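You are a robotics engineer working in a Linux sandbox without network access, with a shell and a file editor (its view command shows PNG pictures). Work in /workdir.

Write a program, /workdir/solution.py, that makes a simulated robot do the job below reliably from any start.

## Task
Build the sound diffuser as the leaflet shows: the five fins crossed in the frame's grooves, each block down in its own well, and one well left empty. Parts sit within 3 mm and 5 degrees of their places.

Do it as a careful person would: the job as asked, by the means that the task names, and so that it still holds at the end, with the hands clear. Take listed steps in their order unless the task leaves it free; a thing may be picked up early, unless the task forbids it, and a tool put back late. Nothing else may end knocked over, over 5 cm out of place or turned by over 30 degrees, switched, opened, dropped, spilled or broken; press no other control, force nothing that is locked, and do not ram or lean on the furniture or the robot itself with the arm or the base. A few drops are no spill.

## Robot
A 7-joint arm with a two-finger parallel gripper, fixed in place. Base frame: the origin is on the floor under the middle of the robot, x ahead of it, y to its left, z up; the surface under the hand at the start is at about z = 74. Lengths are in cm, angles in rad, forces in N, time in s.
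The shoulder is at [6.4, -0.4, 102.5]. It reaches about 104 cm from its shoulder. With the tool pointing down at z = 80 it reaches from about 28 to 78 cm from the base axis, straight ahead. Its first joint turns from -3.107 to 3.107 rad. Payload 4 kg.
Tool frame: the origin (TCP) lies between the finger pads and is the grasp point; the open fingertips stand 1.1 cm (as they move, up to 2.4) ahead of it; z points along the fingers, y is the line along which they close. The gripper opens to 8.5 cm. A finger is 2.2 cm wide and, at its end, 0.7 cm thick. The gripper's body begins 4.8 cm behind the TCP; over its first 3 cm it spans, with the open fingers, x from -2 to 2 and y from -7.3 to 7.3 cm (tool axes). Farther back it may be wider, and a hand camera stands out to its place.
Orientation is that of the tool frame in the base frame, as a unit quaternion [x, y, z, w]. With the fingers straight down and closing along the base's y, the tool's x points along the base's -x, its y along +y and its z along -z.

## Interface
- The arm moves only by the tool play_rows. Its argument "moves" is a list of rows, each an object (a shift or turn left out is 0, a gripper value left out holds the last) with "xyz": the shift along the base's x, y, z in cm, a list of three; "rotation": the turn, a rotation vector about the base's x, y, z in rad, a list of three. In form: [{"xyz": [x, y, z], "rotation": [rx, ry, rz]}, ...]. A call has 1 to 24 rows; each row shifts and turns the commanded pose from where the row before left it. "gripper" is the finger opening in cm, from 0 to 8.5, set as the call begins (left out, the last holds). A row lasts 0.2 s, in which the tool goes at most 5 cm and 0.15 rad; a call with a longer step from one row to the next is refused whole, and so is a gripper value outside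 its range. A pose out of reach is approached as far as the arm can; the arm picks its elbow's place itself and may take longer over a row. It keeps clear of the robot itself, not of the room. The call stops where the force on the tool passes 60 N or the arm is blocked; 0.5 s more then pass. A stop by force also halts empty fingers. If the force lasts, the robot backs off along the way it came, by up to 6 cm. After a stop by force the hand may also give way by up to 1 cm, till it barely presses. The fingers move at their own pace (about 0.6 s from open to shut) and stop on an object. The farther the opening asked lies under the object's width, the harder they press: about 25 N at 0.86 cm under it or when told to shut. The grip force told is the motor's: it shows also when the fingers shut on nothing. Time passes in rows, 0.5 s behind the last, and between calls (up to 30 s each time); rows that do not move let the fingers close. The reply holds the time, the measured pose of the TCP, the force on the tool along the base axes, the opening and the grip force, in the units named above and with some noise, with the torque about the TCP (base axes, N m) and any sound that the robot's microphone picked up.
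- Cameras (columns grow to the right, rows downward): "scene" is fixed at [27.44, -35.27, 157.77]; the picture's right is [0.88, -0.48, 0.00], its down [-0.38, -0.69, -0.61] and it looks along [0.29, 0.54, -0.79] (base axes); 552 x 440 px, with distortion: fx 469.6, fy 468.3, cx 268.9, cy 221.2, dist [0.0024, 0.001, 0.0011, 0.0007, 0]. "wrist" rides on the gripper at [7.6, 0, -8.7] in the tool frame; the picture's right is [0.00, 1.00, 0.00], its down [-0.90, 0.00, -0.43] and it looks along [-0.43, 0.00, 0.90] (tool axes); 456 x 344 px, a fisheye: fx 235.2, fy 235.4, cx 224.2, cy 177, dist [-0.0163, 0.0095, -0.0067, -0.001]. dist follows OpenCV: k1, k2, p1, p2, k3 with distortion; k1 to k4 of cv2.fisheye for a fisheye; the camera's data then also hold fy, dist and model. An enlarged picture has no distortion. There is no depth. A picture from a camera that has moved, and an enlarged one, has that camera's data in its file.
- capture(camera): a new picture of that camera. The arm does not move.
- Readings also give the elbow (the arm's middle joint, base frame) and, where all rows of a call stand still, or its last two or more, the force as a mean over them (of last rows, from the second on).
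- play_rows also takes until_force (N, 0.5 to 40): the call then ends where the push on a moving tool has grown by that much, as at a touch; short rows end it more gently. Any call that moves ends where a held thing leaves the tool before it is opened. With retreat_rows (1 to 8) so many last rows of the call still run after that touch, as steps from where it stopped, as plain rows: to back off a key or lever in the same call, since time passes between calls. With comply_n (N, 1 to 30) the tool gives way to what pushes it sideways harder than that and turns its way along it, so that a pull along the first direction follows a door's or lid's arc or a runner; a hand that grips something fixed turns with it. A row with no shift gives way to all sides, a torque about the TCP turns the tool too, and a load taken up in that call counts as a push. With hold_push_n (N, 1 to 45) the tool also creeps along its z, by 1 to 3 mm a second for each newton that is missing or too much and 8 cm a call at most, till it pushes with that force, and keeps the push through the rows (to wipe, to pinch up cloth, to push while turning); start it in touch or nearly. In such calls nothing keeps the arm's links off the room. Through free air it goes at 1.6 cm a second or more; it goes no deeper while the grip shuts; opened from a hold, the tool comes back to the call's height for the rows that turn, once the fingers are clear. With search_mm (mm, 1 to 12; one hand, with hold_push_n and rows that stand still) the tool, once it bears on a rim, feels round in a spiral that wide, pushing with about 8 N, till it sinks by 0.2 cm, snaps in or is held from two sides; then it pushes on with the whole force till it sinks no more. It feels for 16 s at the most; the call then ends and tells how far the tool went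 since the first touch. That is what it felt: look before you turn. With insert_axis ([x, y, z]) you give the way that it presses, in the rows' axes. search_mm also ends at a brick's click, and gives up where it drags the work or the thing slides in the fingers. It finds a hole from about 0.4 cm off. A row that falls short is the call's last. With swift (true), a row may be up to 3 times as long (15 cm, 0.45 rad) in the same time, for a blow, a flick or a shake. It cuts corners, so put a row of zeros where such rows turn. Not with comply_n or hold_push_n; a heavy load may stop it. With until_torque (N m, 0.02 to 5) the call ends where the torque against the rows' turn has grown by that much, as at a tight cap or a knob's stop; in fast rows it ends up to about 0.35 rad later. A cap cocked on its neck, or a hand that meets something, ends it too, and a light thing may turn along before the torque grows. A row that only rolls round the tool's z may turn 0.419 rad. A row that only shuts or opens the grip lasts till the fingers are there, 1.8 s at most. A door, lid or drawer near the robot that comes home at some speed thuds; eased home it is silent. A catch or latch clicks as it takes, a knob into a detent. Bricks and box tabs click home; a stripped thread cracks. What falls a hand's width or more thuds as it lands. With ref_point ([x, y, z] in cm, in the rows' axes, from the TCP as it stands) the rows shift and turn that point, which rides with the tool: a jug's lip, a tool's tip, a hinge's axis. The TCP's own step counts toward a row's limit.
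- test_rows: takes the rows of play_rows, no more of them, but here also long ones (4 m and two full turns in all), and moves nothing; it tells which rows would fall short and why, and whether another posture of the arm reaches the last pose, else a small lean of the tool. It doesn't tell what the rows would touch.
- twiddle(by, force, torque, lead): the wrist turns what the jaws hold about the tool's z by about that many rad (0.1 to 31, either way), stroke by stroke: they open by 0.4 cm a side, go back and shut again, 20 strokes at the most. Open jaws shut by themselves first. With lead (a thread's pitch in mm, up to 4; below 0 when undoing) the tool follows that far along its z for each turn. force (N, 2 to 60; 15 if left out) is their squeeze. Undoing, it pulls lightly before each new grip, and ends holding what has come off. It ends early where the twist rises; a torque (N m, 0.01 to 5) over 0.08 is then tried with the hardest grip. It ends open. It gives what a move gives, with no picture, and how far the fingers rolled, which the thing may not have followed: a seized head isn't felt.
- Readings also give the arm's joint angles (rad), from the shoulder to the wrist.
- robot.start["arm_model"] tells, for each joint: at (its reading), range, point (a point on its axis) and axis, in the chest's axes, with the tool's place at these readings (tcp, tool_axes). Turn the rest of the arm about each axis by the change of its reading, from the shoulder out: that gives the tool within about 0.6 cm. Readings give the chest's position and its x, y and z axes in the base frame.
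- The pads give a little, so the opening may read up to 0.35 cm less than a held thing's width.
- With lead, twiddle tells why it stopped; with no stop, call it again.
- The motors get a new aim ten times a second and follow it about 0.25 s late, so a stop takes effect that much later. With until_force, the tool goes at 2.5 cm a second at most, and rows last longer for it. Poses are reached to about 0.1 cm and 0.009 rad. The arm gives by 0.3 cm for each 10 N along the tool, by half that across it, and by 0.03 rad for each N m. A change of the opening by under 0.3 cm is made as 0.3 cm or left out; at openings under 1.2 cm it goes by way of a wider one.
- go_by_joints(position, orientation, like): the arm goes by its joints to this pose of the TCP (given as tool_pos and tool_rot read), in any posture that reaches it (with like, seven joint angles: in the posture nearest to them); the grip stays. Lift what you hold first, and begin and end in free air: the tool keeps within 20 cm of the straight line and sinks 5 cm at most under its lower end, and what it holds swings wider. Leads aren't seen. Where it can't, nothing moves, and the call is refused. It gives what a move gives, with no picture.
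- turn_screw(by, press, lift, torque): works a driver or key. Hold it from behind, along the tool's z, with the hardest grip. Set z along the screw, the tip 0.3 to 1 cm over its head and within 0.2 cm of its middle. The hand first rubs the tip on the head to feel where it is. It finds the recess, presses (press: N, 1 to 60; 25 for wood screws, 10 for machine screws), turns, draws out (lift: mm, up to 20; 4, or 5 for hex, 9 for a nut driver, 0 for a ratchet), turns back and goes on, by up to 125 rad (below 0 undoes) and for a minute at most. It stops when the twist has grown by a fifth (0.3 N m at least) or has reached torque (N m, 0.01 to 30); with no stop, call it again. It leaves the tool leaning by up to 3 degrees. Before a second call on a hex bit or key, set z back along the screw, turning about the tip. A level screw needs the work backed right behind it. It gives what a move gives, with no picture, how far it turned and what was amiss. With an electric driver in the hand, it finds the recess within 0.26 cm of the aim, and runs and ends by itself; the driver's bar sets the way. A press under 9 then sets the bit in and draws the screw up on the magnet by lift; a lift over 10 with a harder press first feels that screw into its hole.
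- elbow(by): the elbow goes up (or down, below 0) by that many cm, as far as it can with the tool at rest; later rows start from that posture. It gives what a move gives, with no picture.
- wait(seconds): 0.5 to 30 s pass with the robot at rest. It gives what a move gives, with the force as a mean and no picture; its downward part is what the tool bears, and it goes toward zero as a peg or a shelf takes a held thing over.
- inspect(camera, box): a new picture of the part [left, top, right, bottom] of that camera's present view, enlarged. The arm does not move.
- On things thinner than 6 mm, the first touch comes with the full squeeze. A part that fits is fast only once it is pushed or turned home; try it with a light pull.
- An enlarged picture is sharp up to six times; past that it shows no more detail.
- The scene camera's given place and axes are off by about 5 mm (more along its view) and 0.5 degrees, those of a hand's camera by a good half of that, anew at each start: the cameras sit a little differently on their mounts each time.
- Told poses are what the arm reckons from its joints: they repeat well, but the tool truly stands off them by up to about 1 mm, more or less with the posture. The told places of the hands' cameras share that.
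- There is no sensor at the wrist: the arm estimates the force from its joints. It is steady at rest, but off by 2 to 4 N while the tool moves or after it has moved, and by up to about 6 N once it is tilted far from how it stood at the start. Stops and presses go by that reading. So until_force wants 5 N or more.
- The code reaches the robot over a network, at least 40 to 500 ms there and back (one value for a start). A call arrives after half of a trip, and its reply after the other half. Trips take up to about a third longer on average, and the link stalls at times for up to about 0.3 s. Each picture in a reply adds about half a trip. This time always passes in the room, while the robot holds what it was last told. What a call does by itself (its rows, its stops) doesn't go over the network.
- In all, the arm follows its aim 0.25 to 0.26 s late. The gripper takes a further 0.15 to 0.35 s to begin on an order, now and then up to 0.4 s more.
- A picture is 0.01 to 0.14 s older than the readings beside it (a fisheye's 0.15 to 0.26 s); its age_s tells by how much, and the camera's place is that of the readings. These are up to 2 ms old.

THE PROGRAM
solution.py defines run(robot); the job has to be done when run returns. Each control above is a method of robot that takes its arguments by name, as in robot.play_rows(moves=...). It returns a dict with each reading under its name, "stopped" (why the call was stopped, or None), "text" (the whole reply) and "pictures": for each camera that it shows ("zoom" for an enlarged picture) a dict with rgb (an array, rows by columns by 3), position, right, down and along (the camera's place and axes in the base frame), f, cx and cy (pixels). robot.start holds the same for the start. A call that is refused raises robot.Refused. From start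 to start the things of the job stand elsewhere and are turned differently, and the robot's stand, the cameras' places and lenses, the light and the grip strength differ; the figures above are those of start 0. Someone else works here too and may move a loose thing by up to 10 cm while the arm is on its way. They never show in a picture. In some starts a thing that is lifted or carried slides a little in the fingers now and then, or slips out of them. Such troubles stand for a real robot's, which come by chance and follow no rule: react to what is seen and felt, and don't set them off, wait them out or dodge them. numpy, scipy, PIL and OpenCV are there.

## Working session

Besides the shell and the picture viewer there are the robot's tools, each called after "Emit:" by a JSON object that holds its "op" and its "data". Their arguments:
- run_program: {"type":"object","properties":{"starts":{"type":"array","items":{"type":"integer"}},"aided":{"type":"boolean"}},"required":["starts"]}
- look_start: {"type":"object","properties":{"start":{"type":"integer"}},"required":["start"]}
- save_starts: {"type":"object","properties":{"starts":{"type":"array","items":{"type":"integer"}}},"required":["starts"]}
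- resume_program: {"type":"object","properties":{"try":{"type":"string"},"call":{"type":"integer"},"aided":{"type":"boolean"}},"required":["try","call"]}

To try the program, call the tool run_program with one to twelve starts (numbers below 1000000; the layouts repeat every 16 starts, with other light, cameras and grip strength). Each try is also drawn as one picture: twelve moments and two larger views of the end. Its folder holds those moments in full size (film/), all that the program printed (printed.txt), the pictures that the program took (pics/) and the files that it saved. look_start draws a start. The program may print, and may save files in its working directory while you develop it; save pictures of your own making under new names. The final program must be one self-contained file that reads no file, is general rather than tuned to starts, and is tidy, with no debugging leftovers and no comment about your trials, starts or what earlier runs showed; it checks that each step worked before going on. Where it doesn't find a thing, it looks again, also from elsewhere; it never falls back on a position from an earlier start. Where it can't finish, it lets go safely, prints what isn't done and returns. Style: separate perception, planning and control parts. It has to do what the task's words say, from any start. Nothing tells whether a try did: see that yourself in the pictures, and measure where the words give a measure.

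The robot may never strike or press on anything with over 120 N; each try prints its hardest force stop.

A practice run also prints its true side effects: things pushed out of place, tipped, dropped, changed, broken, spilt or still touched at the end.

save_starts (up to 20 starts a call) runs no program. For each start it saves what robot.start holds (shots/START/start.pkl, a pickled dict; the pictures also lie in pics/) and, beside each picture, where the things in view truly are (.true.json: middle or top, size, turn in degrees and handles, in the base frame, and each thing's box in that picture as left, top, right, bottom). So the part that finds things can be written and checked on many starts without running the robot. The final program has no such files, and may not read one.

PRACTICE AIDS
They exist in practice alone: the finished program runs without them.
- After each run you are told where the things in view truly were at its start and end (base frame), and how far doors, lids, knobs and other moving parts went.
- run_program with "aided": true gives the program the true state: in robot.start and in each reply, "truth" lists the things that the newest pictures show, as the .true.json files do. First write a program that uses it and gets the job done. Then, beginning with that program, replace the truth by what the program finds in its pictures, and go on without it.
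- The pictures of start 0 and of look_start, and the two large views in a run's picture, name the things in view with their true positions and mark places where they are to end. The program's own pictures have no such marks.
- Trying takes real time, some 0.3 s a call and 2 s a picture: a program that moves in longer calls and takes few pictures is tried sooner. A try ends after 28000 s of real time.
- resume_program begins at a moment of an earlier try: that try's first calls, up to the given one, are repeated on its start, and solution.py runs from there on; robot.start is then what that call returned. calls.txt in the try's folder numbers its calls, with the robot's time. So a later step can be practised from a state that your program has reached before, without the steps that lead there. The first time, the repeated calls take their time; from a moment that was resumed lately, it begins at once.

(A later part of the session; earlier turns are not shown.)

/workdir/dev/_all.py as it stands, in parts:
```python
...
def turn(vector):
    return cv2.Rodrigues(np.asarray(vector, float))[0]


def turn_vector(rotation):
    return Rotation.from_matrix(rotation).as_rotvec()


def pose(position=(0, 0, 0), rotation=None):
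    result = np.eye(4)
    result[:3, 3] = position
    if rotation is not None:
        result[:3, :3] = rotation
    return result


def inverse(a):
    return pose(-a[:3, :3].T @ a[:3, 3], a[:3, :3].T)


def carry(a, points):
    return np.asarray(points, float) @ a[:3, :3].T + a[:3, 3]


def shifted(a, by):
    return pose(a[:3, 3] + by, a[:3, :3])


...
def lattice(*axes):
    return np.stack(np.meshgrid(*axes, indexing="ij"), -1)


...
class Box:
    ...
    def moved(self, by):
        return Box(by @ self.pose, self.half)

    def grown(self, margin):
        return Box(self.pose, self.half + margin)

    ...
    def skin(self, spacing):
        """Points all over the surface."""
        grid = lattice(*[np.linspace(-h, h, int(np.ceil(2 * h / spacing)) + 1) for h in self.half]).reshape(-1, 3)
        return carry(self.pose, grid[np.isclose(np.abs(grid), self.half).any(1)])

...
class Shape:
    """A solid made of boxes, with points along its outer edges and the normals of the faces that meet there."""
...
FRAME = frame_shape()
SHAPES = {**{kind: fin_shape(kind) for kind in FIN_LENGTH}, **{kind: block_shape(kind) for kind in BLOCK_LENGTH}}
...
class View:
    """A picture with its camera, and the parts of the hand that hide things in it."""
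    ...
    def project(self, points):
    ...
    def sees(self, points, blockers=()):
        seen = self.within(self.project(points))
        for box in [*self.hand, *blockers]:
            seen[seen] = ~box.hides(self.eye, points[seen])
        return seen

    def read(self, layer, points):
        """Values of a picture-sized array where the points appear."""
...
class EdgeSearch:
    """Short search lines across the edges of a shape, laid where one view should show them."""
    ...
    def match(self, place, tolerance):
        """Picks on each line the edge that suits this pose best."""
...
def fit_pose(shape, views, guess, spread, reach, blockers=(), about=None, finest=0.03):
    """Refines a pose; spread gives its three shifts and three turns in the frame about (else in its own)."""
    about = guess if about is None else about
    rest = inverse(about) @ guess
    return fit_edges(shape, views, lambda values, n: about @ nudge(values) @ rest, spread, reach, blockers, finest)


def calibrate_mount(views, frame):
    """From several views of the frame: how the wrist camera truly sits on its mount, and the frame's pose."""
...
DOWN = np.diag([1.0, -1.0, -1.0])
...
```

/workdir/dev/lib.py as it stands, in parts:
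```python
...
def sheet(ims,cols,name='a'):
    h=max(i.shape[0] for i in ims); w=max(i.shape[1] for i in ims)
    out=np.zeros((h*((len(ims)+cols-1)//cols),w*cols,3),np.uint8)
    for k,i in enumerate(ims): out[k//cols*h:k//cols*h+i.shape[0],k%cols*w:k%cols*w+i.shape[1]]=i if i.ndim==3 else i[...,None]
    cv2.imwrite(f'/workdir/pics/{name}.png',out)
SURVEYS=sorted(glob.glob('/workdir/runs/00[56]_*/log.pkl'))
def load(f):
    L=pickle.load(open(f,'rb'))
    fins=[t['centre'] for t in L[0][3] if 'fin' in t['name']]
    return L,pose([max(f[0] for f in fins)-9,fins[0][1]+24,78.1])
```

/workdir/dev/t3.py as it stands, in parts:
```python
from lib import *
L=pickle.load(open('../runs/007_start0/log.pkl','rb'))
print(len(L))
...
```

```bash
cd /workdir/dev; cat >> lib.py <<'E'
def truth_blocks(L):
    d={}
    for t,p,r,tr in L:
        for x in tr or []:
            if 'block' in x['name']: d[(x['name'],tuple(np.round(x['centre'],0)))]=x
    return list(d.values())
def calib(L,F):
    return calibrate_mount([View(p,None,8.5) for t,p,r,tr in L if t=='frame'],shifted(F,.15*Z))[:2]
E
cat > t4.py <<'E'
from lib import *
from collections import defaultdict
COL={'cream':(120,230,255),'orange':(0,120,255),'teal':(160,160,0),'brown':(40,60,130),'table':(0,200,0),'board':(200,200,200),'frame':(255,0,255),'floor':(100,100,100),'fin':(255,80,80)}
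plots=[np.zeros((600,700,3),np.uint8) for _ in range(2)]
rng=np.random.default_rng(0); ALL=defaultdict(list)
for f in SURVEYS:
    L,F=load(f); M,F=calib(L,F)
    V=[View(p,M,8.5) for t,p,r,tr in L if t in('blocks','home')]+[View(L[-1][1])]
    B=truth_blocks(L)
    boxes=[Box(pose(b['centre'],turn(np.radians(b['yaw'])*Z)),np.array(b['size'])/2) for b in B]
    blockers=[bb.grown(.3 if not b['tilt'] else 3) for bb,b in zip(boxes,B)]+[FRAME.hull.moved(F).grown(.5)]
    S={}
    S['board']=carry(F,np.c_[rng.uniform(-15,-10,300),rng.uniform(-30,12,300),np.full(300,-3.4)])
    S['table']=carry(F,np.c_[rng.uniform(-34,-19,600),rng.uniform(-20,40,600),np.full(600,-4.3)])
    S['floor']=carry(F,np.c_[rng.uniform(-3,3,100),rng.uniform(-5,5,100),np.full(100,-2.6)])
    refs=[]
    for v in V:
        ok=v.sees(S['board'],blockers)
        if ok.sum()<30: continue
        ref=np.median(v.read(v.rgb,S['board'][ok]),0); refs.append(ref)
        if v is V[-1]: continue
        def add(k,P): 
            if len(P): ALL[k].append(np.log((v.read(cv2.GaussianBlur(v.rgb,(0,0),.8),P)+6)/(ref+6)))
        for k in S: add(k,S[k][v.sees(S[k],blockers if k!='floor' else [])])
        for i,(b,bb) in enumerate(zip(B,boxes)):
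            if b['tilt']: continue
            P=bb.grown(-.7).skin(1.); add(b['name'].split()[0],P[v.sees(P,blockers[:i]+blockers[i+1:])][::3])
    print(f.split('/')[-2],np.array(refs).round(0).astype(int)[[0,1,2,3,-2,-1]].tolist())
for k,x in ALL.items():
    x=np.concatenate(x); a=x[:,0]-x[:,1]; b=x[:,1]-x[:,2]; l=x[:,1]
    print(k,len(x),[np.percentile(q,[2,50,98]).round(2) for q in (a,b,l)])
    ALL[k]=(a,b,l)
for k in ('table','board','floor','orange','brown','teal','cream'):
    a,b,l=ALL[k]
    for i in rng.permutation(len(a))[:2500]:
        cv2.circle(plots[0],(int(330+a[i]*300),int(500-b[i]*400)),1,COL[k],-1); cv2.circle(plots[1],(int(330+a[i]*300),int(180-l[i]*200)),1,COL[k],-1)
sheet(plots,2)
E
python3 t4.py
```

```text
005_start10 [[119, 124, 118], [128, 131, 122], [146, 149, 141], [130, 132, 123], [137, 142, 135], [75, 76, 73]]
006_start1 [[119, 114, 108], [118, 113, 106], [136, 130, 122], [122, 116, 108], [141, 135, 128], [127, 128, 121]]
006_start11 [[113, 111, 104], [108, 107, 99], [141, 140, 132], [117, 115, 107], [127, 126, 119], [116, 117, 110]]
006_start13 [[99, 94, 87], [108, 102, 94], [112, 105, 97], [108, 102, 95], [115, 109, 101], [120, 112, 106]]
006_start22 [[84, 91, 90], [76, 82, 80], [84, 90, 89], [82, 87, 85], [106, 114, 113], [100, 102, 96]]
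006_start3 [[115, 109, 98], [133, 125, 111], [150, 142, 127], [135, 128, 113], [130, 123, 111], [93, 89, 80]]
006_start4 [[118, 115, 114], [118, 115, 112], [114, 111, 108], [100, 97, 94], [134, 130, 129], [97, 96, 96]]
006_start8 [[136, 136, 132], [152, 151, 145], [146, 147, 143], [165, 165, 160], [131, 131, 127], [129, 126, 120]]
006_start9 [[131, 140, 136], [120, 128, 121], [124, 133, 128], [125, 133, 129], [119, 128, 123], [113, 110, 101]]
board 10918 [array([-0.02, -0.  ,  0.05]), array([-0.02,  0.  ,  0.06]), array([-0.85, -0.  ,  0.12])]
table 26141 [array([0.17, 0.21, 0.27]), array([0.26, 0.35, 0.44]), array([-0.16,  0.13,  0.32])]
floor 5792 [array([0.  , 0.02, 0.04]), array([-0.03, -0.01,  0.01]), array([-0.5 , -0.35, -0.21])]
cream 2934 [array([0.09, 0.13, 0.28]), array([0.22, 0.29, 0.52]), array([-0.78,  0.24,  0.52])]
orange 5168 [array([0.46, 0.56, 0.68]), array([0.42, 0.6 , 0.91]), array([-1.38, -0.28,  0.07])]
teal 5047 [array([-0.78, -0.55, -0.36]), array([-0.07, -0.03,  0.02]), array([-1.36, -0.54,  0.08])]
brown 2052 [array([0.23, 0.35, 0.44]), array([0.15, 0.27, 0.41]), array([-1.73, -1.25, -0.42])]
```

View /workdir/pics/a.png

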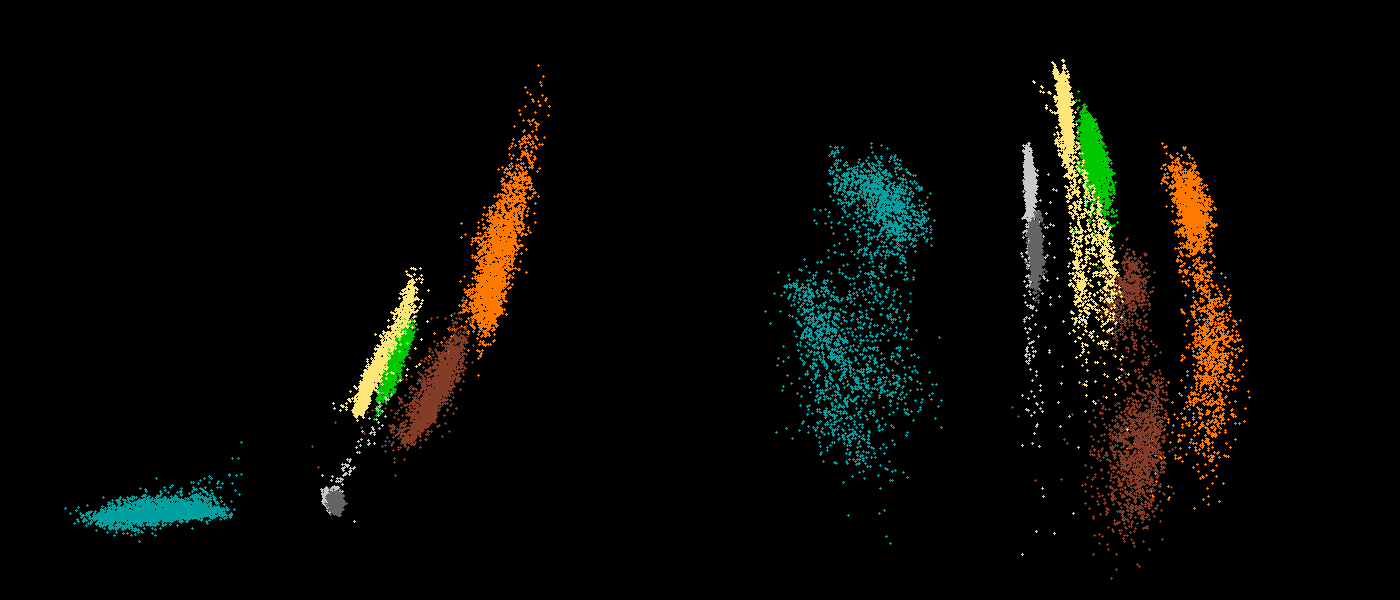

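```bash
cd /workdir/dev; cat > t5.py <<'E'
from lib import *
import json
j=json.load(open('../runs/003_start0/pics/001_zoom.json')); j['rgb']=cv2.imread('../runs/003_start0/pics/001_zoom.png')[...,::-1]
v=View(j); px=np.array([(400,6),(857,371),(531,709),(198,332)])*552/900
def corners(q):
    x,y,w,h,a=q; up=np.array([np.cos(a),0,np.sin(a)]); o=np.array([x,y,74.1])
    return np.array([o+w/2*Y+h*up,o-w/2*Y+h*up,o-w/2*Y,o+w/2*Y])
r=least_squares(lambda q:(v.project(corners(q))-px).ravel(),[77,14,40,30,1.]); print(r.x,np.degrees(r.x[4]),r.fun)
# block rounding and width from close views
L=pickle.load(open('../runs/007_start0/log.pkl','rb'))
for i,(tag,pic,M,op,tool,ex) in enumerate(L):
    if ex[0]=='cream' and tag=='hoverP' and i<36:
        v=View(pic,M,op)
        for rr in (.03,.07,.1,.13):
            S=Shape(SHAPES['cream'].boxes,'cream',.4,rr)
            x=fit_pose(S,[v],tool@ex[2],[.3,.1,.2,.005,.03,.005],.4,about=tool)
            s=EdgeSearch(v,S,x.pose,.1,()); s.match(x.pose,.05); d=((s.found-s.start)*s.across).sum(1)
            h=inverse(tool)@x.pose
            print(i,rr,h[:3,3],turn_vector(h[:3,:3]@DOWN)*1000,round(x.score,3),d[s.outline].std().round(4),d[~s.outline].mean().round(3))
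ims=[]
for f in SURVEYS[:1]:
    L,F=load(f); M,F=calib(L,F)
    V=[View(p,M,8.5) for t,p,r,tr in L if t in('blocks','home','leaflet','fins','frame')]
    G=carry(F,lattice(np.arange(-45,40,.15),np.arange(-45,65,.15),[-3.4])[:,:,0])
    st=np.array([np.where(v.sees(G)[...,None],v.read(v.rgb,G),np.nan) for v in V])
    im=np.nan_to_num(np.nanmedian(st,0))[...,::-1].astype(np.uint8).copy()
    for k in range(-40,65,5):
        cv2.putText(im,str(k),(int((k+45)/.15)-6,12),0,.35,(0,255,255)); cv2.line(im,(int((k+45)/.15),14),(int((k+45)/.15),22),(0,255,255))
        cv2.putText(im,str(k),(0,int((k+45)/.15)+4),0,.35,(0,255,255)); cv2.line(im,(22,int((k+45)/.15)),(30,int((k+45)/.15)),(0,255,255))
    ims.append(im)
sheet(ims,1)
E
python3 t5.py 2>&1 | grep -v -i warn
```

```text
  im=np.nan_to_num(np.nanmedian(st,0))[...,::-1].astype(np.uint8).copy()
[77.809 11.813 42.149 30.218  1.059] 60.69303590078704 [ 1.713 -1.968 -1.363  1.473 -2.095  1.965  2.651 -2.357]
32 0.03 [-0.026  0.009  2.929] [-0.374 30.228 -0.056] 0.795 0.0136 -0.013
32 0.07 [0.009 0.008 2.872] [-0.449 29.823 -0.044] 0.8 0.0126 -0.012
32 0.1 [0.035 0.008 2.829] [-0.534 29.484 -0.018] 0.805 0.0119 -0.012
32 0.13 [0.062 0.008 2.786] [-0.529 29.125 -0.019] 0.808 0.0113 -0.011
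34 0.03 [-0.036  0.029  2.953] [-1.488 31.362  0.501] 0.788 0.0136 -0.015
34 0.07 [-0.001  0.029  2.896] [-1.514 30.946  0.49 ] 0.793 0.0127 -0.013
34 0.1 [0.025 0.029 2.854] [-1.646 30.637  0.49 ] 0.795 0.012 -0.012
34 0.13 [0.051 0.029 2.811] [-1.604 30.304  0.469] 0.798 0.0114 -0.012
```

View /workdir/pics/a.png

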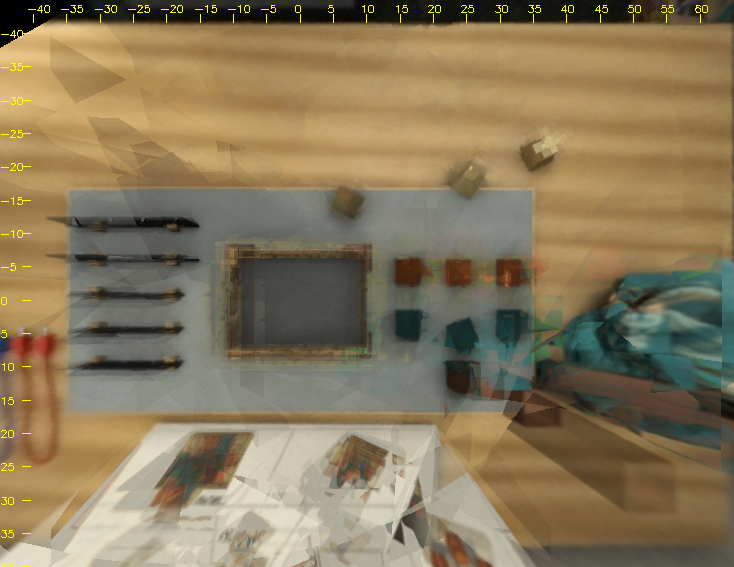

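```bash
cd /workdir; ls -la . src dev; cat dev/build.sh; cat src/p0_head.py src/p1_geometry.py src/p2_models.py
```

```text
.:
total 64
drwxr-xr-x  9 agent agent  4096 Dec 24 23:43 .
drwxr-xr-x 22 root  root   4096 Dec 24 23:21 ..
drwxr-xr-x  2 agent agent  4096 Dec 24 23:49 __pycache__
drwxr-xr-x  2 agent agent  4096 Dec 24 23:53 dev
drwxr-xr-x  2 agent agent  4096 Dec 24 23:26 pics
drwxr-xr-x 16 agent agent  4096 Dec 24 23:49 runs
drwxr-xr-x 18 agent agent  4096 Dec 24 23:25 shots
-rw-r--r--  1 agent agent 25366 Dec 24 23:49 solution.py
drwxr-xr-x  2 agent agent  4096 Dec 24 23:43 src
drwxr-xr-x  3 agent agent  4096 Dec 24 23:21 start0

dev:
total 76
drwxr-xr-x 2 agent agent  4096 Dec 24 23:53 .
drwxr-xr-x 9 agent agent  4096 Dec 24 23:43 ..
-rw-r--r-- 1 agent agent 23976 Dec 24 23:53 _all.py
-rwxr-xr-x 1 agent agent   216 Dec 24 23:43 build.sh
-rw-r--r-- 1 agent agent  2065 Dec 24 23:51 lib.py
-rw-r--r-- 1 agent agent  1028 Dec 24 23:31 meas.py
-rw-r--r-- 1 agent agent   611 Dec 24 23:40 t1.py
-rw-r--r-- 1 agent agent  1506 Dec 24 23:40 t2.py
-rw-r--r-- 1 agent agent   183 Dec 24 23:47 t3.py
-rw-r--r-- 1 agent agent  2180 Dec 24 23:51 t4.py
-rw-r--r-- 1 agent agent  1908 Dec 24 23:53 t5.py
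-rw-r--r-- 1 agent agent  4664 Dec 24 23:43 x1.py
-rw-r--r-- 1 agent agent  1390 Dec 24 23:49 x2.py

src:
total 44
drwxr-xr-x 2 agent agent 4096 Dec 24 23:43 .
drwxr-xr-x 9 agent agent 4096 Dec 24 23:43 ..
-rw-r--r-- 1 agent agent  609 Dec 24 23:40 p0_head.py
-rw-r--r-- 1 agent agent 3371 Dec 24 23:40 p1_geometry.py
-rw-r--r-- 1 agent agent 6092 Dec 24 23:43 p2_models.py
-rw-r--r-- 1 agent agent 9882 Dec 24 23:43 p3_edges.py
-rw-r--r-- 1 agent agent 1290 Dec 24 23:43 p5_planning.py
-rw-r--r-- 1 agent agent 2732 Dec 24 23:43 p6_control.py
#!/bin/bash
# build.sh [extra]: concatenates the parts (and a dev tail) into solution.py
cd /workdir; cat src/p*.py > solution.py; for x in "$@"; do cat dev/$x >> solution.py; done; python3 -m py_compile solution.py
"""Builds the sound diffuser: five fins crossed in the frame, then eleven blocks in their wells.

Parts of this file: geometry, models of the kit and the hand, perception, planning, control, the job.
Lengths are in cm, angles in rad, forces in N. A pose is a 4 x 4 matrix.
"""
import itertools
from dataclasses import dataclass, field
from functools import lru_cache

import cv2
import numpy as np
from scipy import ndimage
from scipy.optimize import least_squares
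from scipy.spatial import cKDTree
from scipy.spatial.transform import Rotation


class Trouble(Exception):
    """A step did not work out."""


# ======================================================================================================
# Geometry
# ======================================================================================================

X, Y, Z = np.eye(3)


def unit(v):
    v = np.asarray(v, float)
    return v / np.maximum(np.linalg.norm(v, axis=-1, keepdims=True), 1e-12)


def wrap(angle):
    return (angle + np.pi) % (2 * np.pi) - np.pi


def turn(vector):
    return cv2.Rodrigues(np.asarray(vector, float))[0]


def turn_vector(rotation):
    return Rotation.from_matrix(rotation).as_rotvec()


def pose(position=(0, 0, 0), rotation=None):
    result = np.eye(4)
    result[:3, 3] = position
    if rotation is not None:
        result[:3, :3] = rotation
    return result


def inverse(a):
    return pose(-a[:3, :3].T @ a[:3, 3], a[:3, :3].T)


def carry(a, points):
    return np.asarray(points, float) @ a[:3, :3].T + a[:3, 3]


def shifted(a, by):
    return pose(a[:3, 3] + by, a[:3, :3])


def nudge(six):
    """The pose made of a shift and a rotation vector."""
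    return pose(six[:3], turn(six[3:6]))


def apart(a, b):
    """Distance and angle between two poses."""
    return np.linalg.norm(a[:3, 3] - b[:3, 3]), np.linalg.norm(turn_vector(a[:3, :3] @ b[:3, :3].T))


def heading(direction):
    return np.arctan2(direction[1], direction[0])


def lean(direction):
    """Angle between a line and the vertical."""
    return np.arccos(min(1.0, abs(direction[2])))


def swing(start, end):
    """Rotation vector of the shortest turn from one direction to another."""
    axis = np.cross(start, end)
    return unit(axis) * np.arctan2(np.linalg.norm(axis), np.dot(start, end))


def lattice(*axes):
    return np.stack(np.meshgrid(*axes, indexing="ij"), -1)


@dataclass
class Box:
    pose: np.ndarray
    half: np.ndarray

    @staticmethod
    def between(low, high):
        low, high = np.minimum(low, high), np.maximum(low, high)
        return Box(pose((low + high) / 2), (high - low) / 2)

    @property
    def centre(self):
        return self.pose[:3, 3]

    def moved(self, by):
        return Box(by @ self.pose, self.half)

    def grown(self, margin):
        return Box(self.pose, self.half + margin)

    def corners(self):
        return carry(self.pose, np.array(list(itertools.product((-1, 1), repeat=3))) * self.half)

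    def skin(self, spacing):
        """Points all over the surface."""
        grid = lattice(*[np.linspace(-h, h, int(np.ceil(2 * h / spacing)) + 1) for h in self.half]).reshape(-1, 3)
        return carry(self.pose, grid[np.isclose(np.abs(grid), self.half).any(1)])

    def distance(self, points):
        """Distance of points from the box, below zero inside it."""
        over = np.abs((points - self.centre) @ self.pose[:3, :3]) - self.half
        return np.linalg.norm(np.maximum(over, 0), axis=-1) + np.minimum(over.max(-1), 0)

    def hides(self, eye, points):
        """Whether the box lies between the eye and each point."""
        start = (eye - self.centre) @ self.pose[:3, :3]
        way = (points - eye) @ self.pose[:3, :3]
        way = np.where(np.abs(way) < 1e-9, 1e-9, way)
        one, other = (-self.half - start) / way, (self.half - start) / way
        enter, leave = np.minimum(one, other).max(-1), np.maximum(one, other).min(-1)
        return (enter < leave) & (enter < 1) & (leave > 0)


# ======================================================================================================
# Models of the kit and the hand
# ======================================================================================================

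TABLE_HEIGHT = 74.0             # roughly; the frame's rim gives the exact height
BOARD_THICKNESS = 0.9
RIM_HEIGHT = 3.4                # of the frame, over the board
DEPTH = 2.6                     # of the wells, and the height of a fin
PITCH, WELL, GROOVE, GROOVE_DEPTH, WALL = 4.45, 4.05, 0.55, 0.5, 0.7
FIN_THICKNESS = 0.4
ROWS, COLUMNS = 3, 4            # along the frame's x and y
INSIDE = np.array([ROWS * PITCH - FIN_THICKNESS, COLUMNS * PITCH - FIN_THICKNESS]) / 2
OUTSIDE = INSIDE + GROOVE_DEPTH + WALL
BLOCK_WIDTH = 3.9
BLOCK_LENGTH = {"cream": 4.6, "orange": 6.6, "teal": 8.6, "brown": 10.6}    # in the leaflet's order
FIN_LENGTH = {"long": 18.1, "short": 13.65}
STOCK = {"long": 2, "short": 3, "cream": 3, "orange": 3, "teal": 3, "brown": 2}
ROUNDING = 0.03                 # radius of the wooden parts' edges


def middles(count):
    """Places of so many things in a centred row, one pitch apart."""
    return (np.arange(count) - (count - 1) / 2) * PITCH


class Shape:
    """A solid made of boxes, with points along its outer edges and the normals of the faces that meet there."""

    def __init__(self, boxes, colour, spacing, rounding=ROUNDING, keep=None):
        self.boxes, self.colour, self.rounding = boxes, colour, rounding
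        corners = np.concatenate([box.corners() for box in boxes])
        self.hull = Box.between(corners.min(0), corners.max(0))
        rows = [row for box in boxes for row in self._edge_points(box, spacing)]
        point, along, one, other, span = (np.array(column) for column in zip(*rows))
        outer = np.ones(len(point), bool) if keep is None else keep(point, along)
        for box in boxes:
            for side in (one - other, other - one):
                outer &= box.distance(point + 0.02 * side) > 0
        self.point, self.along, self.one, self.other, self.span = (
            column[outer] for column in (point, along, one, other, span))

    @staticmethod
    def _edge_points(box, spacing):
        for axis, first, second in itertools.product(range(3), (-1, 1), (-1, 1)):
            along, one, other = np.roll(np.eye(3), -axis, 0) * [[1], [first], [second]]
            length = 2 * box.half[axis] - 0.24
            count = max(1, round(length / spacing))
            for share in (np.arange(count) + 0.5) / count - 0.5:
                yield box.centre + (one + other) * box.half + along * share * length, along, one, other, length / count


def frame_shape():
    """The frame. Its origin is in the middle at the height of the rim; its y runs along the long side."""
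    boxes = []
    for axis, count in ((0, COLUMNS), (1, ROWS)):
        order = [axis, 1 - axis, 2]
        inside, outside, width = INSIDE[axis], OUTSIDE[axis], OUTSIDE[1 - axis]
        ends = [-width + WALL, *np.add.outer(middles(count - 1), [-GROOVE / 2, GROOVE / 2]).ravel(), width - WALL]
        for side in (-1, 1):
            spans = [([side * (outside - WALL), -width, -RIM_HEIGHT], [side * outside, width, 0])]
            spans += [([side * inside, a, -RIM_HEIGHT], [side * (outside - WALL), b, 0])
                      for a, b in zip(ends[::2], ends[1::2])]
            boxes += [Box.between(np.array(low)[order], np.array(high)[order]) for low, high in spans]
    return Shape(boxes, "wood", 0.6, keep=lambda point, along: point[:, 2] > -1.8)


def fin_shape(kind):
    """A fin, with its x along its length and its z up as it sits in the frame."""
    length, half = FIN_LENGTH[kind] / 2, FIN_THICKNESS / 2
    notches, side = (middles(COLUMNS - 1), 1) if kind == "long" else (middles(ROWS - 1), -1)
    ends = [-length, *np.add.outer(notches, [-GROOVE / 2, GROOVE / 2]).ravel(), length]
    boxes = [Box.between([-length, -half, 0], [length, half, -side * DEPTH / 2])]
    boxes += [Box.between([a, -half, 0], [b, half, side * DEPTH / 2]) for a, b in zip(ends[::2], ends[1::2])]
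    return Shape(boxes, "black", 0.45)


def block_shape(colour):
    """A block, with its z along its length."""
    return Shape([Box(pose(), np.array([BLOCK_WIDTH, BLOCK_WIDTH, BLOCK_LENGTH[colour]]) / 2)], colour, 0.55)


FRAME = frame_shape()
SHAPES = {**{kind: fin_shape(kind) for kind in FIN_LENGTH}, **{kind: block_shape(kind) for kind in BLOCK_LENGTH}}

FULL_OPENING = 8.5
CAMERA_ON_HAND = pose([7.62, 0, -8.69], np.array([[0, 1, 0], [-0.9028, 0, -0.43], [-0.43, 0, 0.9028]]).T)


def fingertip(opening):
    """How far the fingertips stand ahead of the TCP; they swing forward on their links as they close."""
    return np.sqrt(5.75 ** 2 - (3.7 - (FULL_OPENING - opening) / 2) ** 2) - 3.3


def link(start, end, width, thickness):
    """A box from one (y, z) point of the tool frame to another."""
    start, end = np.array([0, *start]), np.array([0, *end])
    along = unit(end - start)
    return Box(pose((start + end) / 2, np.column_stack([X, np.cross(along, X), along])),
               np.array([width, thickness, np.linalg.norm(end - start)]) / 2)


@lru_cache(None)
def finger_boxes(opening):
    """The pads and their links in the tool frame."""
    gap, tip, boxes = opening / 2, fingertip(opening), []
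    elbow = (5.5 + 0.7 * np.sqrt(opening / FULL_OPENING), -6.35 - 2.4 * opening / FULL_OPENING)
    for side in (-1, 1):
        flip = np.array([side, 1])
        boxes += [Box.between([-1.1, side * gap, tip - 3.8], [1.1, side * (gap + 0.75), tip]),
                  link(flip * (gap + 0.75, tip - 1.7), flip * (gap + 2.5, tip - 4.9), 2.0, 1.0),
                  Box.between([-1.95, side * (gap + 0.1), tip - 5.3], [1.95, side * (gap + 1.5), tip - 3.8]),
                  link(flip * (gap + 0.77, tip - 4.45), flip * (1.32, -7.75), 3.9, 1.3),
                  link(flip * (gap + 2.57, tip - 4.6), flip * elbow, 2.8, 1.2),
                  link(flip * (3.0, -8.35), flip * elbow, 2.8, 1.4)]
    return boxes


PALM = Box.between([-3.0, -4.2, -9], [3.0, 4.2, -6.3])
```

```bash
cd /workdir; cat src/p3_edges.py src/p5_planning.py src/p6_control.py
```

```text
# ======================================================================================================
# Perception: pictures, and the fitting of a shape's edges to them
# ======================================================================================================

class View:
    """A picture with its camera, and the parts of the hand that hide things in it."""

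    def __init__(self, picture, mount=None, opening=None):
        self.rgb = np.asarray(picture["rgb"], np.float32)
        axes = np.column_stack([picture["right"], picture["down"], picture["along"]])
        told = pose(picture["position"], Rotation.from_matrix(axes).as_matrix())
        self.camera = told if mount is None else told @ mount
        self.eye = self.camera[:3, 3]
        self.focal = np.array([picture["f"], picture.get("fy", picture["f"])])
        self.middle = np.array([picture["cx"], picture["cy"]])
        self.fisheye = picture.get("model") == "fisheye"
        self.distortion = picture.get("dist")
        self.size = np.array(self.rgb.shape[1::-1])
        self.tool = None if opening is None else told @ inverse(CAMERA_ON_HAND)
        self.hand = [] if opening is None else [box.grown(0.3).moved(self.tool)
                                                for box in [PALM, *finger_boxes(round(opening, 1))]]
        self.likeness = {}

    def project(self, points):
        local = (points - self.eye) @ self.camera[:3, :3]
        flat = local[..., :2] / np.maximum(local[..., 2:], 1e-3)
        square = (flat ** 2).sum(-1, keepdims=True)
        if self.fisheye:
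            radius = np.sqrt(square) + 1e-9
            angle = np.arctan(radius)
            flat = flat * angle * np.polyval([*self.distortion[::-1], 1], angle ** 2) / radius
        elif self.distortion is not None:
            k1, k2, p1, p2, k3 = self.distortion
            flat = (flat * np.polyval([k3, k2, k1, 1], square) + np.array([p2, p1]) * square
                    + 2 * flat * (flat @ [p2, p1])[..., None])
        return np.clip(flat * self.focal + self.middle, -9999, 9999)

    def within(self, pixels, border=3):
        inside = ((pixels >= border) & (pixels <= self.size - 1 - border)).all(-1)
        if self.fisheye:
            inside &= np.linalg.norm((pixels - self.middle) / self.focal, axis=-1) < 0.97
        return inside

    def sees(self, points, blockers=()):
        seen = self.within(self.project(points))
        for box in [*self.hand, *blockers]:
            seen[seen] = ~box.hides(self.eye, points[seen])
        return seen

    def read(self, layer, points):
        """Values of a picture-sized array where the points appear."""
        pixels = self.project(points).astype(np.float32)
        count = pixels.size // 2
        padded = np.resize(pixels, (count // 1024 + 1, 1024, 2))
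        values = cv2.remap(layer, padded, None, cv2.INTER_LINEAR, borderMode=cv2.BORDER_REPLICATE)
        return values.reshape(-1, *layer.shape[2:])[:count].reshape(*pixels.shape[:-1], *layer.shape[2:])


class EdgeSearch:
    """Short search lines across the edges of a shape, laid where one view should show them."""

    STEPS = 20
    CONTRAST = np.array([[0.33, 0.34, 0.33], [1.0, -1.0, 0.0], [0.5, 0.5, -1.0]]).T

    def __init__(self, view, shape, place, reach, blockers):
        self.view = view
        eye = carry(inverse(place), view.eye)
        ray = unit(shape.point - eye)
        first, second = -(shape.one * ray).sum(1), -(shape.other * ray).sum(1)
        outline = np.minimum(first, second) < 0.08
        corner = unit(shape.one + shape.other)
        across = unit(np.cross(shape.along, ray))
        across *= np.where((across * corner).sum(1) < 0, -1, 1)[:, None]
        point = shape.point + shape.rounding * (np.where(outline[:, None], across, corner) - shape.one - shape.other)
        seen = (np.maximum(first, second) > 0.1) & (np.abs((shape.along * ray).sum(1)) < 0.96)
        for box in shape.boxes:
            seen[seen] = ~box.hides(eye, (shape.point + 0.03 * corner)[seen])
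        seen[seen] = view.sees(carry(place, point[seen]), blockers)
        self.point, self.outline = point[seen], outline[seen]
        self.count = len(self.point)
        if self.count:
            axes = place[:3, :3].T
            self.start, self.along, self.across = carry(place, self.point), shape.along[seen] @ axes, across[seen] @ axes
            self._scan(shape.span[seen], shape.colour, reach)

    def _scan(self, span, colour, reach):
        view = self.view
        self.pixel = 0.01 / np.linalg.norm(view.project(self.start + 0.01 * self.across) - view.project(self.start), axis=1)
        self.step = np.maximum(reach / self.STEPS, 0.4 * self.pixel)
        self.offsets = np.arange(-self.STEPS, self.STEPS + 1) * self.step[:, None]
        line = self.start[:, None] + self.offsets[..., None] * self.across[:, None]
        sideways = np.linspace(-0.4, 0.4, 5)[:, None, None] * span[:, None] * self.along
        profile = view.read(view.rgb, line + sideways[:, :, None]).mean(0)
        slope = ndimage.gaussian_filter1d(profile, 1.3, axis=1, order=1, mode="nearest")
        level = ndimage.gaussian_filter1d(profile.mean(2), 8, axis=1, mode="nearest")
        self.slope = np.linalg.norm(slope @ self.CONTRAST, axis=2)
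        contrast = self.slope * np.maximum(3.3, 2.5 * self.pixel / self.step)[:, None] / (level + 25)
        self.strength = contrast / (contrast + 0.12)
        if colour in view.likeness:
            inward = np.maximum(2.0 * self.pixel, 0.1)[:, None, None] * self.across[:, None]
            inner, outer = (view.read(view.likeness[colour], line + side * inward) for side in (-1, 1))
            match = np.where(self.outline[:, None], inner * (1 - 0.4 * outer), np.minimum(inner, outer))
            self.strength *= 0.1 + 0.9 * match
        peak = (self.slope >= np.roll(self.slope, 1, 1)) & (self.slope > np.roll(self.slope, -1, 1))
        peak[:, [0, -1]] = False
        self.strength *= peak

    def match(self, place, tolerance):
        """Picks on each line the edge that suits this pose best."""
        self.tolerance = np.maximum(tolerance, 0.8 * self.pixel)
        expected = ((carry(place, self.point) - self.start) * self.across).sum(1)
        miss = (self.offsets - expected[:, None]) / self.tolerance[:, None]
        merit = self.strength * np.exp(-0.5 * miss ** 2)
        rows, best = np.arange(self.count), np.clip(merit.argmax(1), 1, 2 * self.STEPS - 1)
        before, at, after = (self.slope[rows, best + shift] for shift in (-1, 0, 1))
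        fraction = np.clip(0.5 * (after - before) / np.maximum(2 * at - before - after, 1e-6), -0.5, 0.5)
        self.found = self.start + (self.offsets[rows, best] + fraction * self.step)[:, None] * self.across
        self.normal = unit(np.cross(self.along, self.found - self.view.eye))
        self.merit = merit[rows, best]

    def residuals(self, place):
        gaps = ((carry(place, self.point) - self.found) * self.normal).sum(1)
        return gaps * np.sqrt(self.merit) / self.tolerance


@dataclass
class Fit:
    pose: np.ndarray
    score: float                # how well the visible edges were found, 0 to 1
    count: int                  # of visible edge points
    values: np.ndarray = None


def fit_edges(shape, views, place, spread, reach, blockers=(), finest=0.03):
    """Finds the values for which place(values, view number) lays the shape's edges on those in the views.

    spread is how far each value is expected to lie from zero; reach is how far off the edges may be at first.
    """
    spread, values = np.asarray(spread, float), np.zeros(len(spread))
    tolerance, searches = reach / 2, {}
    while True:
        searches = {n: EdgeSearch(view, shape, place(values, n), 2.5 * tolerance, blockers) for n, view in enumerate(views)}
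        searches = {n: search for n, search in searches.items() if search.count}
        if not searches:
            return Fit(place(values, 0), 0.0, 0, values)

        def residuals(trial):
            return np.concatenate([search.residuals(place(trial, n)) for n, search in searches.items()] + [trial / spread])

        for narrowing in (1.0, 0.8, 0.6):
            for n, search in searches.items():
                search.match(place(values, n), max(finest, tolerance * narrowing))
            now = residuals(values)
            slopes = np.column_stack([(residuals(values + 1e-5 * axis) - now) / 1e-5 for axis in np.eye(len(values))])
            values = values - np.linalg.solve(slopes.T @ slopes, slopes.T @ now)
        if tolerance <= 1.5 * finest:
            break
        tolerance = max(finest, 0.45 * tolerance)
    for n, search in searches.items():
        search.match(place(values, n), 1.5 * finest)
    merit = np.concatenate([search.merit for search in searches.values()])
    return Fit(place(values, 0), merit.mean(), len(merit), values)


def fit_pose(shape, views, guess, spread, reach, blockers=(), about=None, finest=0.03):
    """Refines a pose; spread gives its three shifts and three turns in the frame about (else in its own)."""
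    about = guess if about is None else about
    rest = inverse(about) @ guess
    return fit_edges(shape, views, lambda values, n: about @ nudge(values) @ rest, spread, reach, blockers, finest)


def calibrate_mount(views, frame):
    """From several views of the frame: how the wrist camera truly sits on its mount, and the frame's pose."""
    def place(values, n):
        camera = views[n].camera
        true = frame @ nudge(values[6:12]) @ nudge(values[12 + 6 * n:18 + 6 * n])
        return camera @ inverse(nudge(values[:6])) @ inverse(camera) @ true

    spread = [0.3] * 3 + [0.006] * 3 + [1.0] * 3 + [1e-4, 1e-4, 0.05] + ([0.012] * 3 + [0.001] * 3) * len(views)
    fit = fit_edges(FRAME, views, place, spread, 1.0)
    return nudge(fit.values[:6]), frame @ nudge(fit.values[6:12]), fit.score


# ======================================================================================================
# Planning
# ======================================================================================================

BASE_AXIS = np.array([6.0, 0, 0])
DOWN = np.diag([1.0, -1.0, -1.0])


def hand_rotation(fingers, yaw):
    """The hand with its fingers along a direction, and its camera toward yaw once it is swung upright."""
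    return turn(swing(-Z, unit(fingers))) @ turn(yaw * Z) @ DOWN


def hand_yaw(tool):
    return heading(turn(swing(tool[:3, 2], -Z)) @ tool[:3, 0])


def steps(start, end, length, angle):
    """Poses from start to end; the hand turns the way round that keeps the last joint off its stops."""
    bearings = [heading(tool[:3, 3] - BASE_AXIS) for tool in (start, end)]
    yaw = hand_yaw(start)
    roll = wrap(hand_yaw(end) - bearings[1]) - wrap(yaw - bearings[0]) + wrap(bearings[1] - bearings[0])
    tilt, way = swing(start[:3, 2], end[:3, 2]), end[:3, 3] - start[:3, 3]
    count = int(np.ceil(max(np.linalg.norm(way) / length, (abs(roll) + np.linalg.norm(tilt)) / angle, 1)))
    return [pose(start[:3, 3] + share * way, hand_rotation(turn(share * tilt) @ start[:3, 2], yaw + share * roll))
            for share in np.arange(1, count + 1) / count]


# ======================================================================================================
# Control
# ======================================================================================================

class Lost(Trouble):
    """The held part has left the fingers."""


class Arm:
    """Moves the hand and takes pictures."""

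    def __init__(self, robot):
        self.robot = robot
        self.mount = pose()
        self.holding = False
        self._read(robot.start)

    def _read(self, reply):
        self.tool = pose(reply["tool_pos"], Rotation.from_quat(reply["tool_rot"]).as_matrix())
        self.opening, self.joints = reply["opening"], reply["joint angles"]
        self.force, self.stopped = np.array(reply["contact_force"]), reply["stopped"]

    def _rows(self, path):
        poses = [self.tool, *path]
        return [{"xyz": (b[:3, 3] - a[:3, 3]).tolist(), "rotation": turn_vector(b[:3, :3] @ a[:3, :3].T).tolist()}
                for a, b in zip(poses, poses[1:])]

    def _play(self, path, **options):
        rows = self._rows(path)
        for first in range(0, len(rows), 24):
            self._read(self.robot.play_rows(moves=rows[first:first + 24], **options))
            if self.stopped:
                break

    def go(self, *targets, speed=3.5):
        """Moves through free air."""
        path = []
        for start, end in zip([self.tool, *targets], targets):
            path += steps(start, end, speed, 0.13) + [end]
        self._play(path)

    def feel(self, target, force, speed=0.4):
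        """Moves slowly and stops at a touch. Tells whether it touched."""
        self._play(steps(self.tool, target, speed, 0.03), until_force=force)
        return bool(self.stopped)

    def grip(self, opening):
        self._read(self.robot.play_rows(moves=[{"xyz": [0, 0, 0]}] * 3, gripper=float(opening)))

    def picture(self, points=None):
        """A wrist picture: the whole of it, or enlarged around the points."""
        whole = self.robot.start["pictures"]["wrist"]
        if points is None:
            return self.robot.capture(camera="wrist")["pictures"]["wrist"]
        camera = self.tool @ CAMERA_ON_HAND
        now = dict(whole, position=camera[:3, 3], right=camera[:3, 0], down=camera[:3, 1], along=camera[:3, 2])
        view = View(now, self.mount)
        pixels = view.project(points)
        low, high = np.maximum(pixels.min(0) - 5, [70, 0]), np.minimum(pixels.max(0) + 5, view.size - [70, 70])
        box = [int(v) for v in (*low, *np.maximum(high, low + 20))]
        return self.robot.inspect(camera="wrist", box=box)["pictures"]["zoom"]

    def look(self, points=None):
        return View(self.picture(points), self.mount, self.opening)
```

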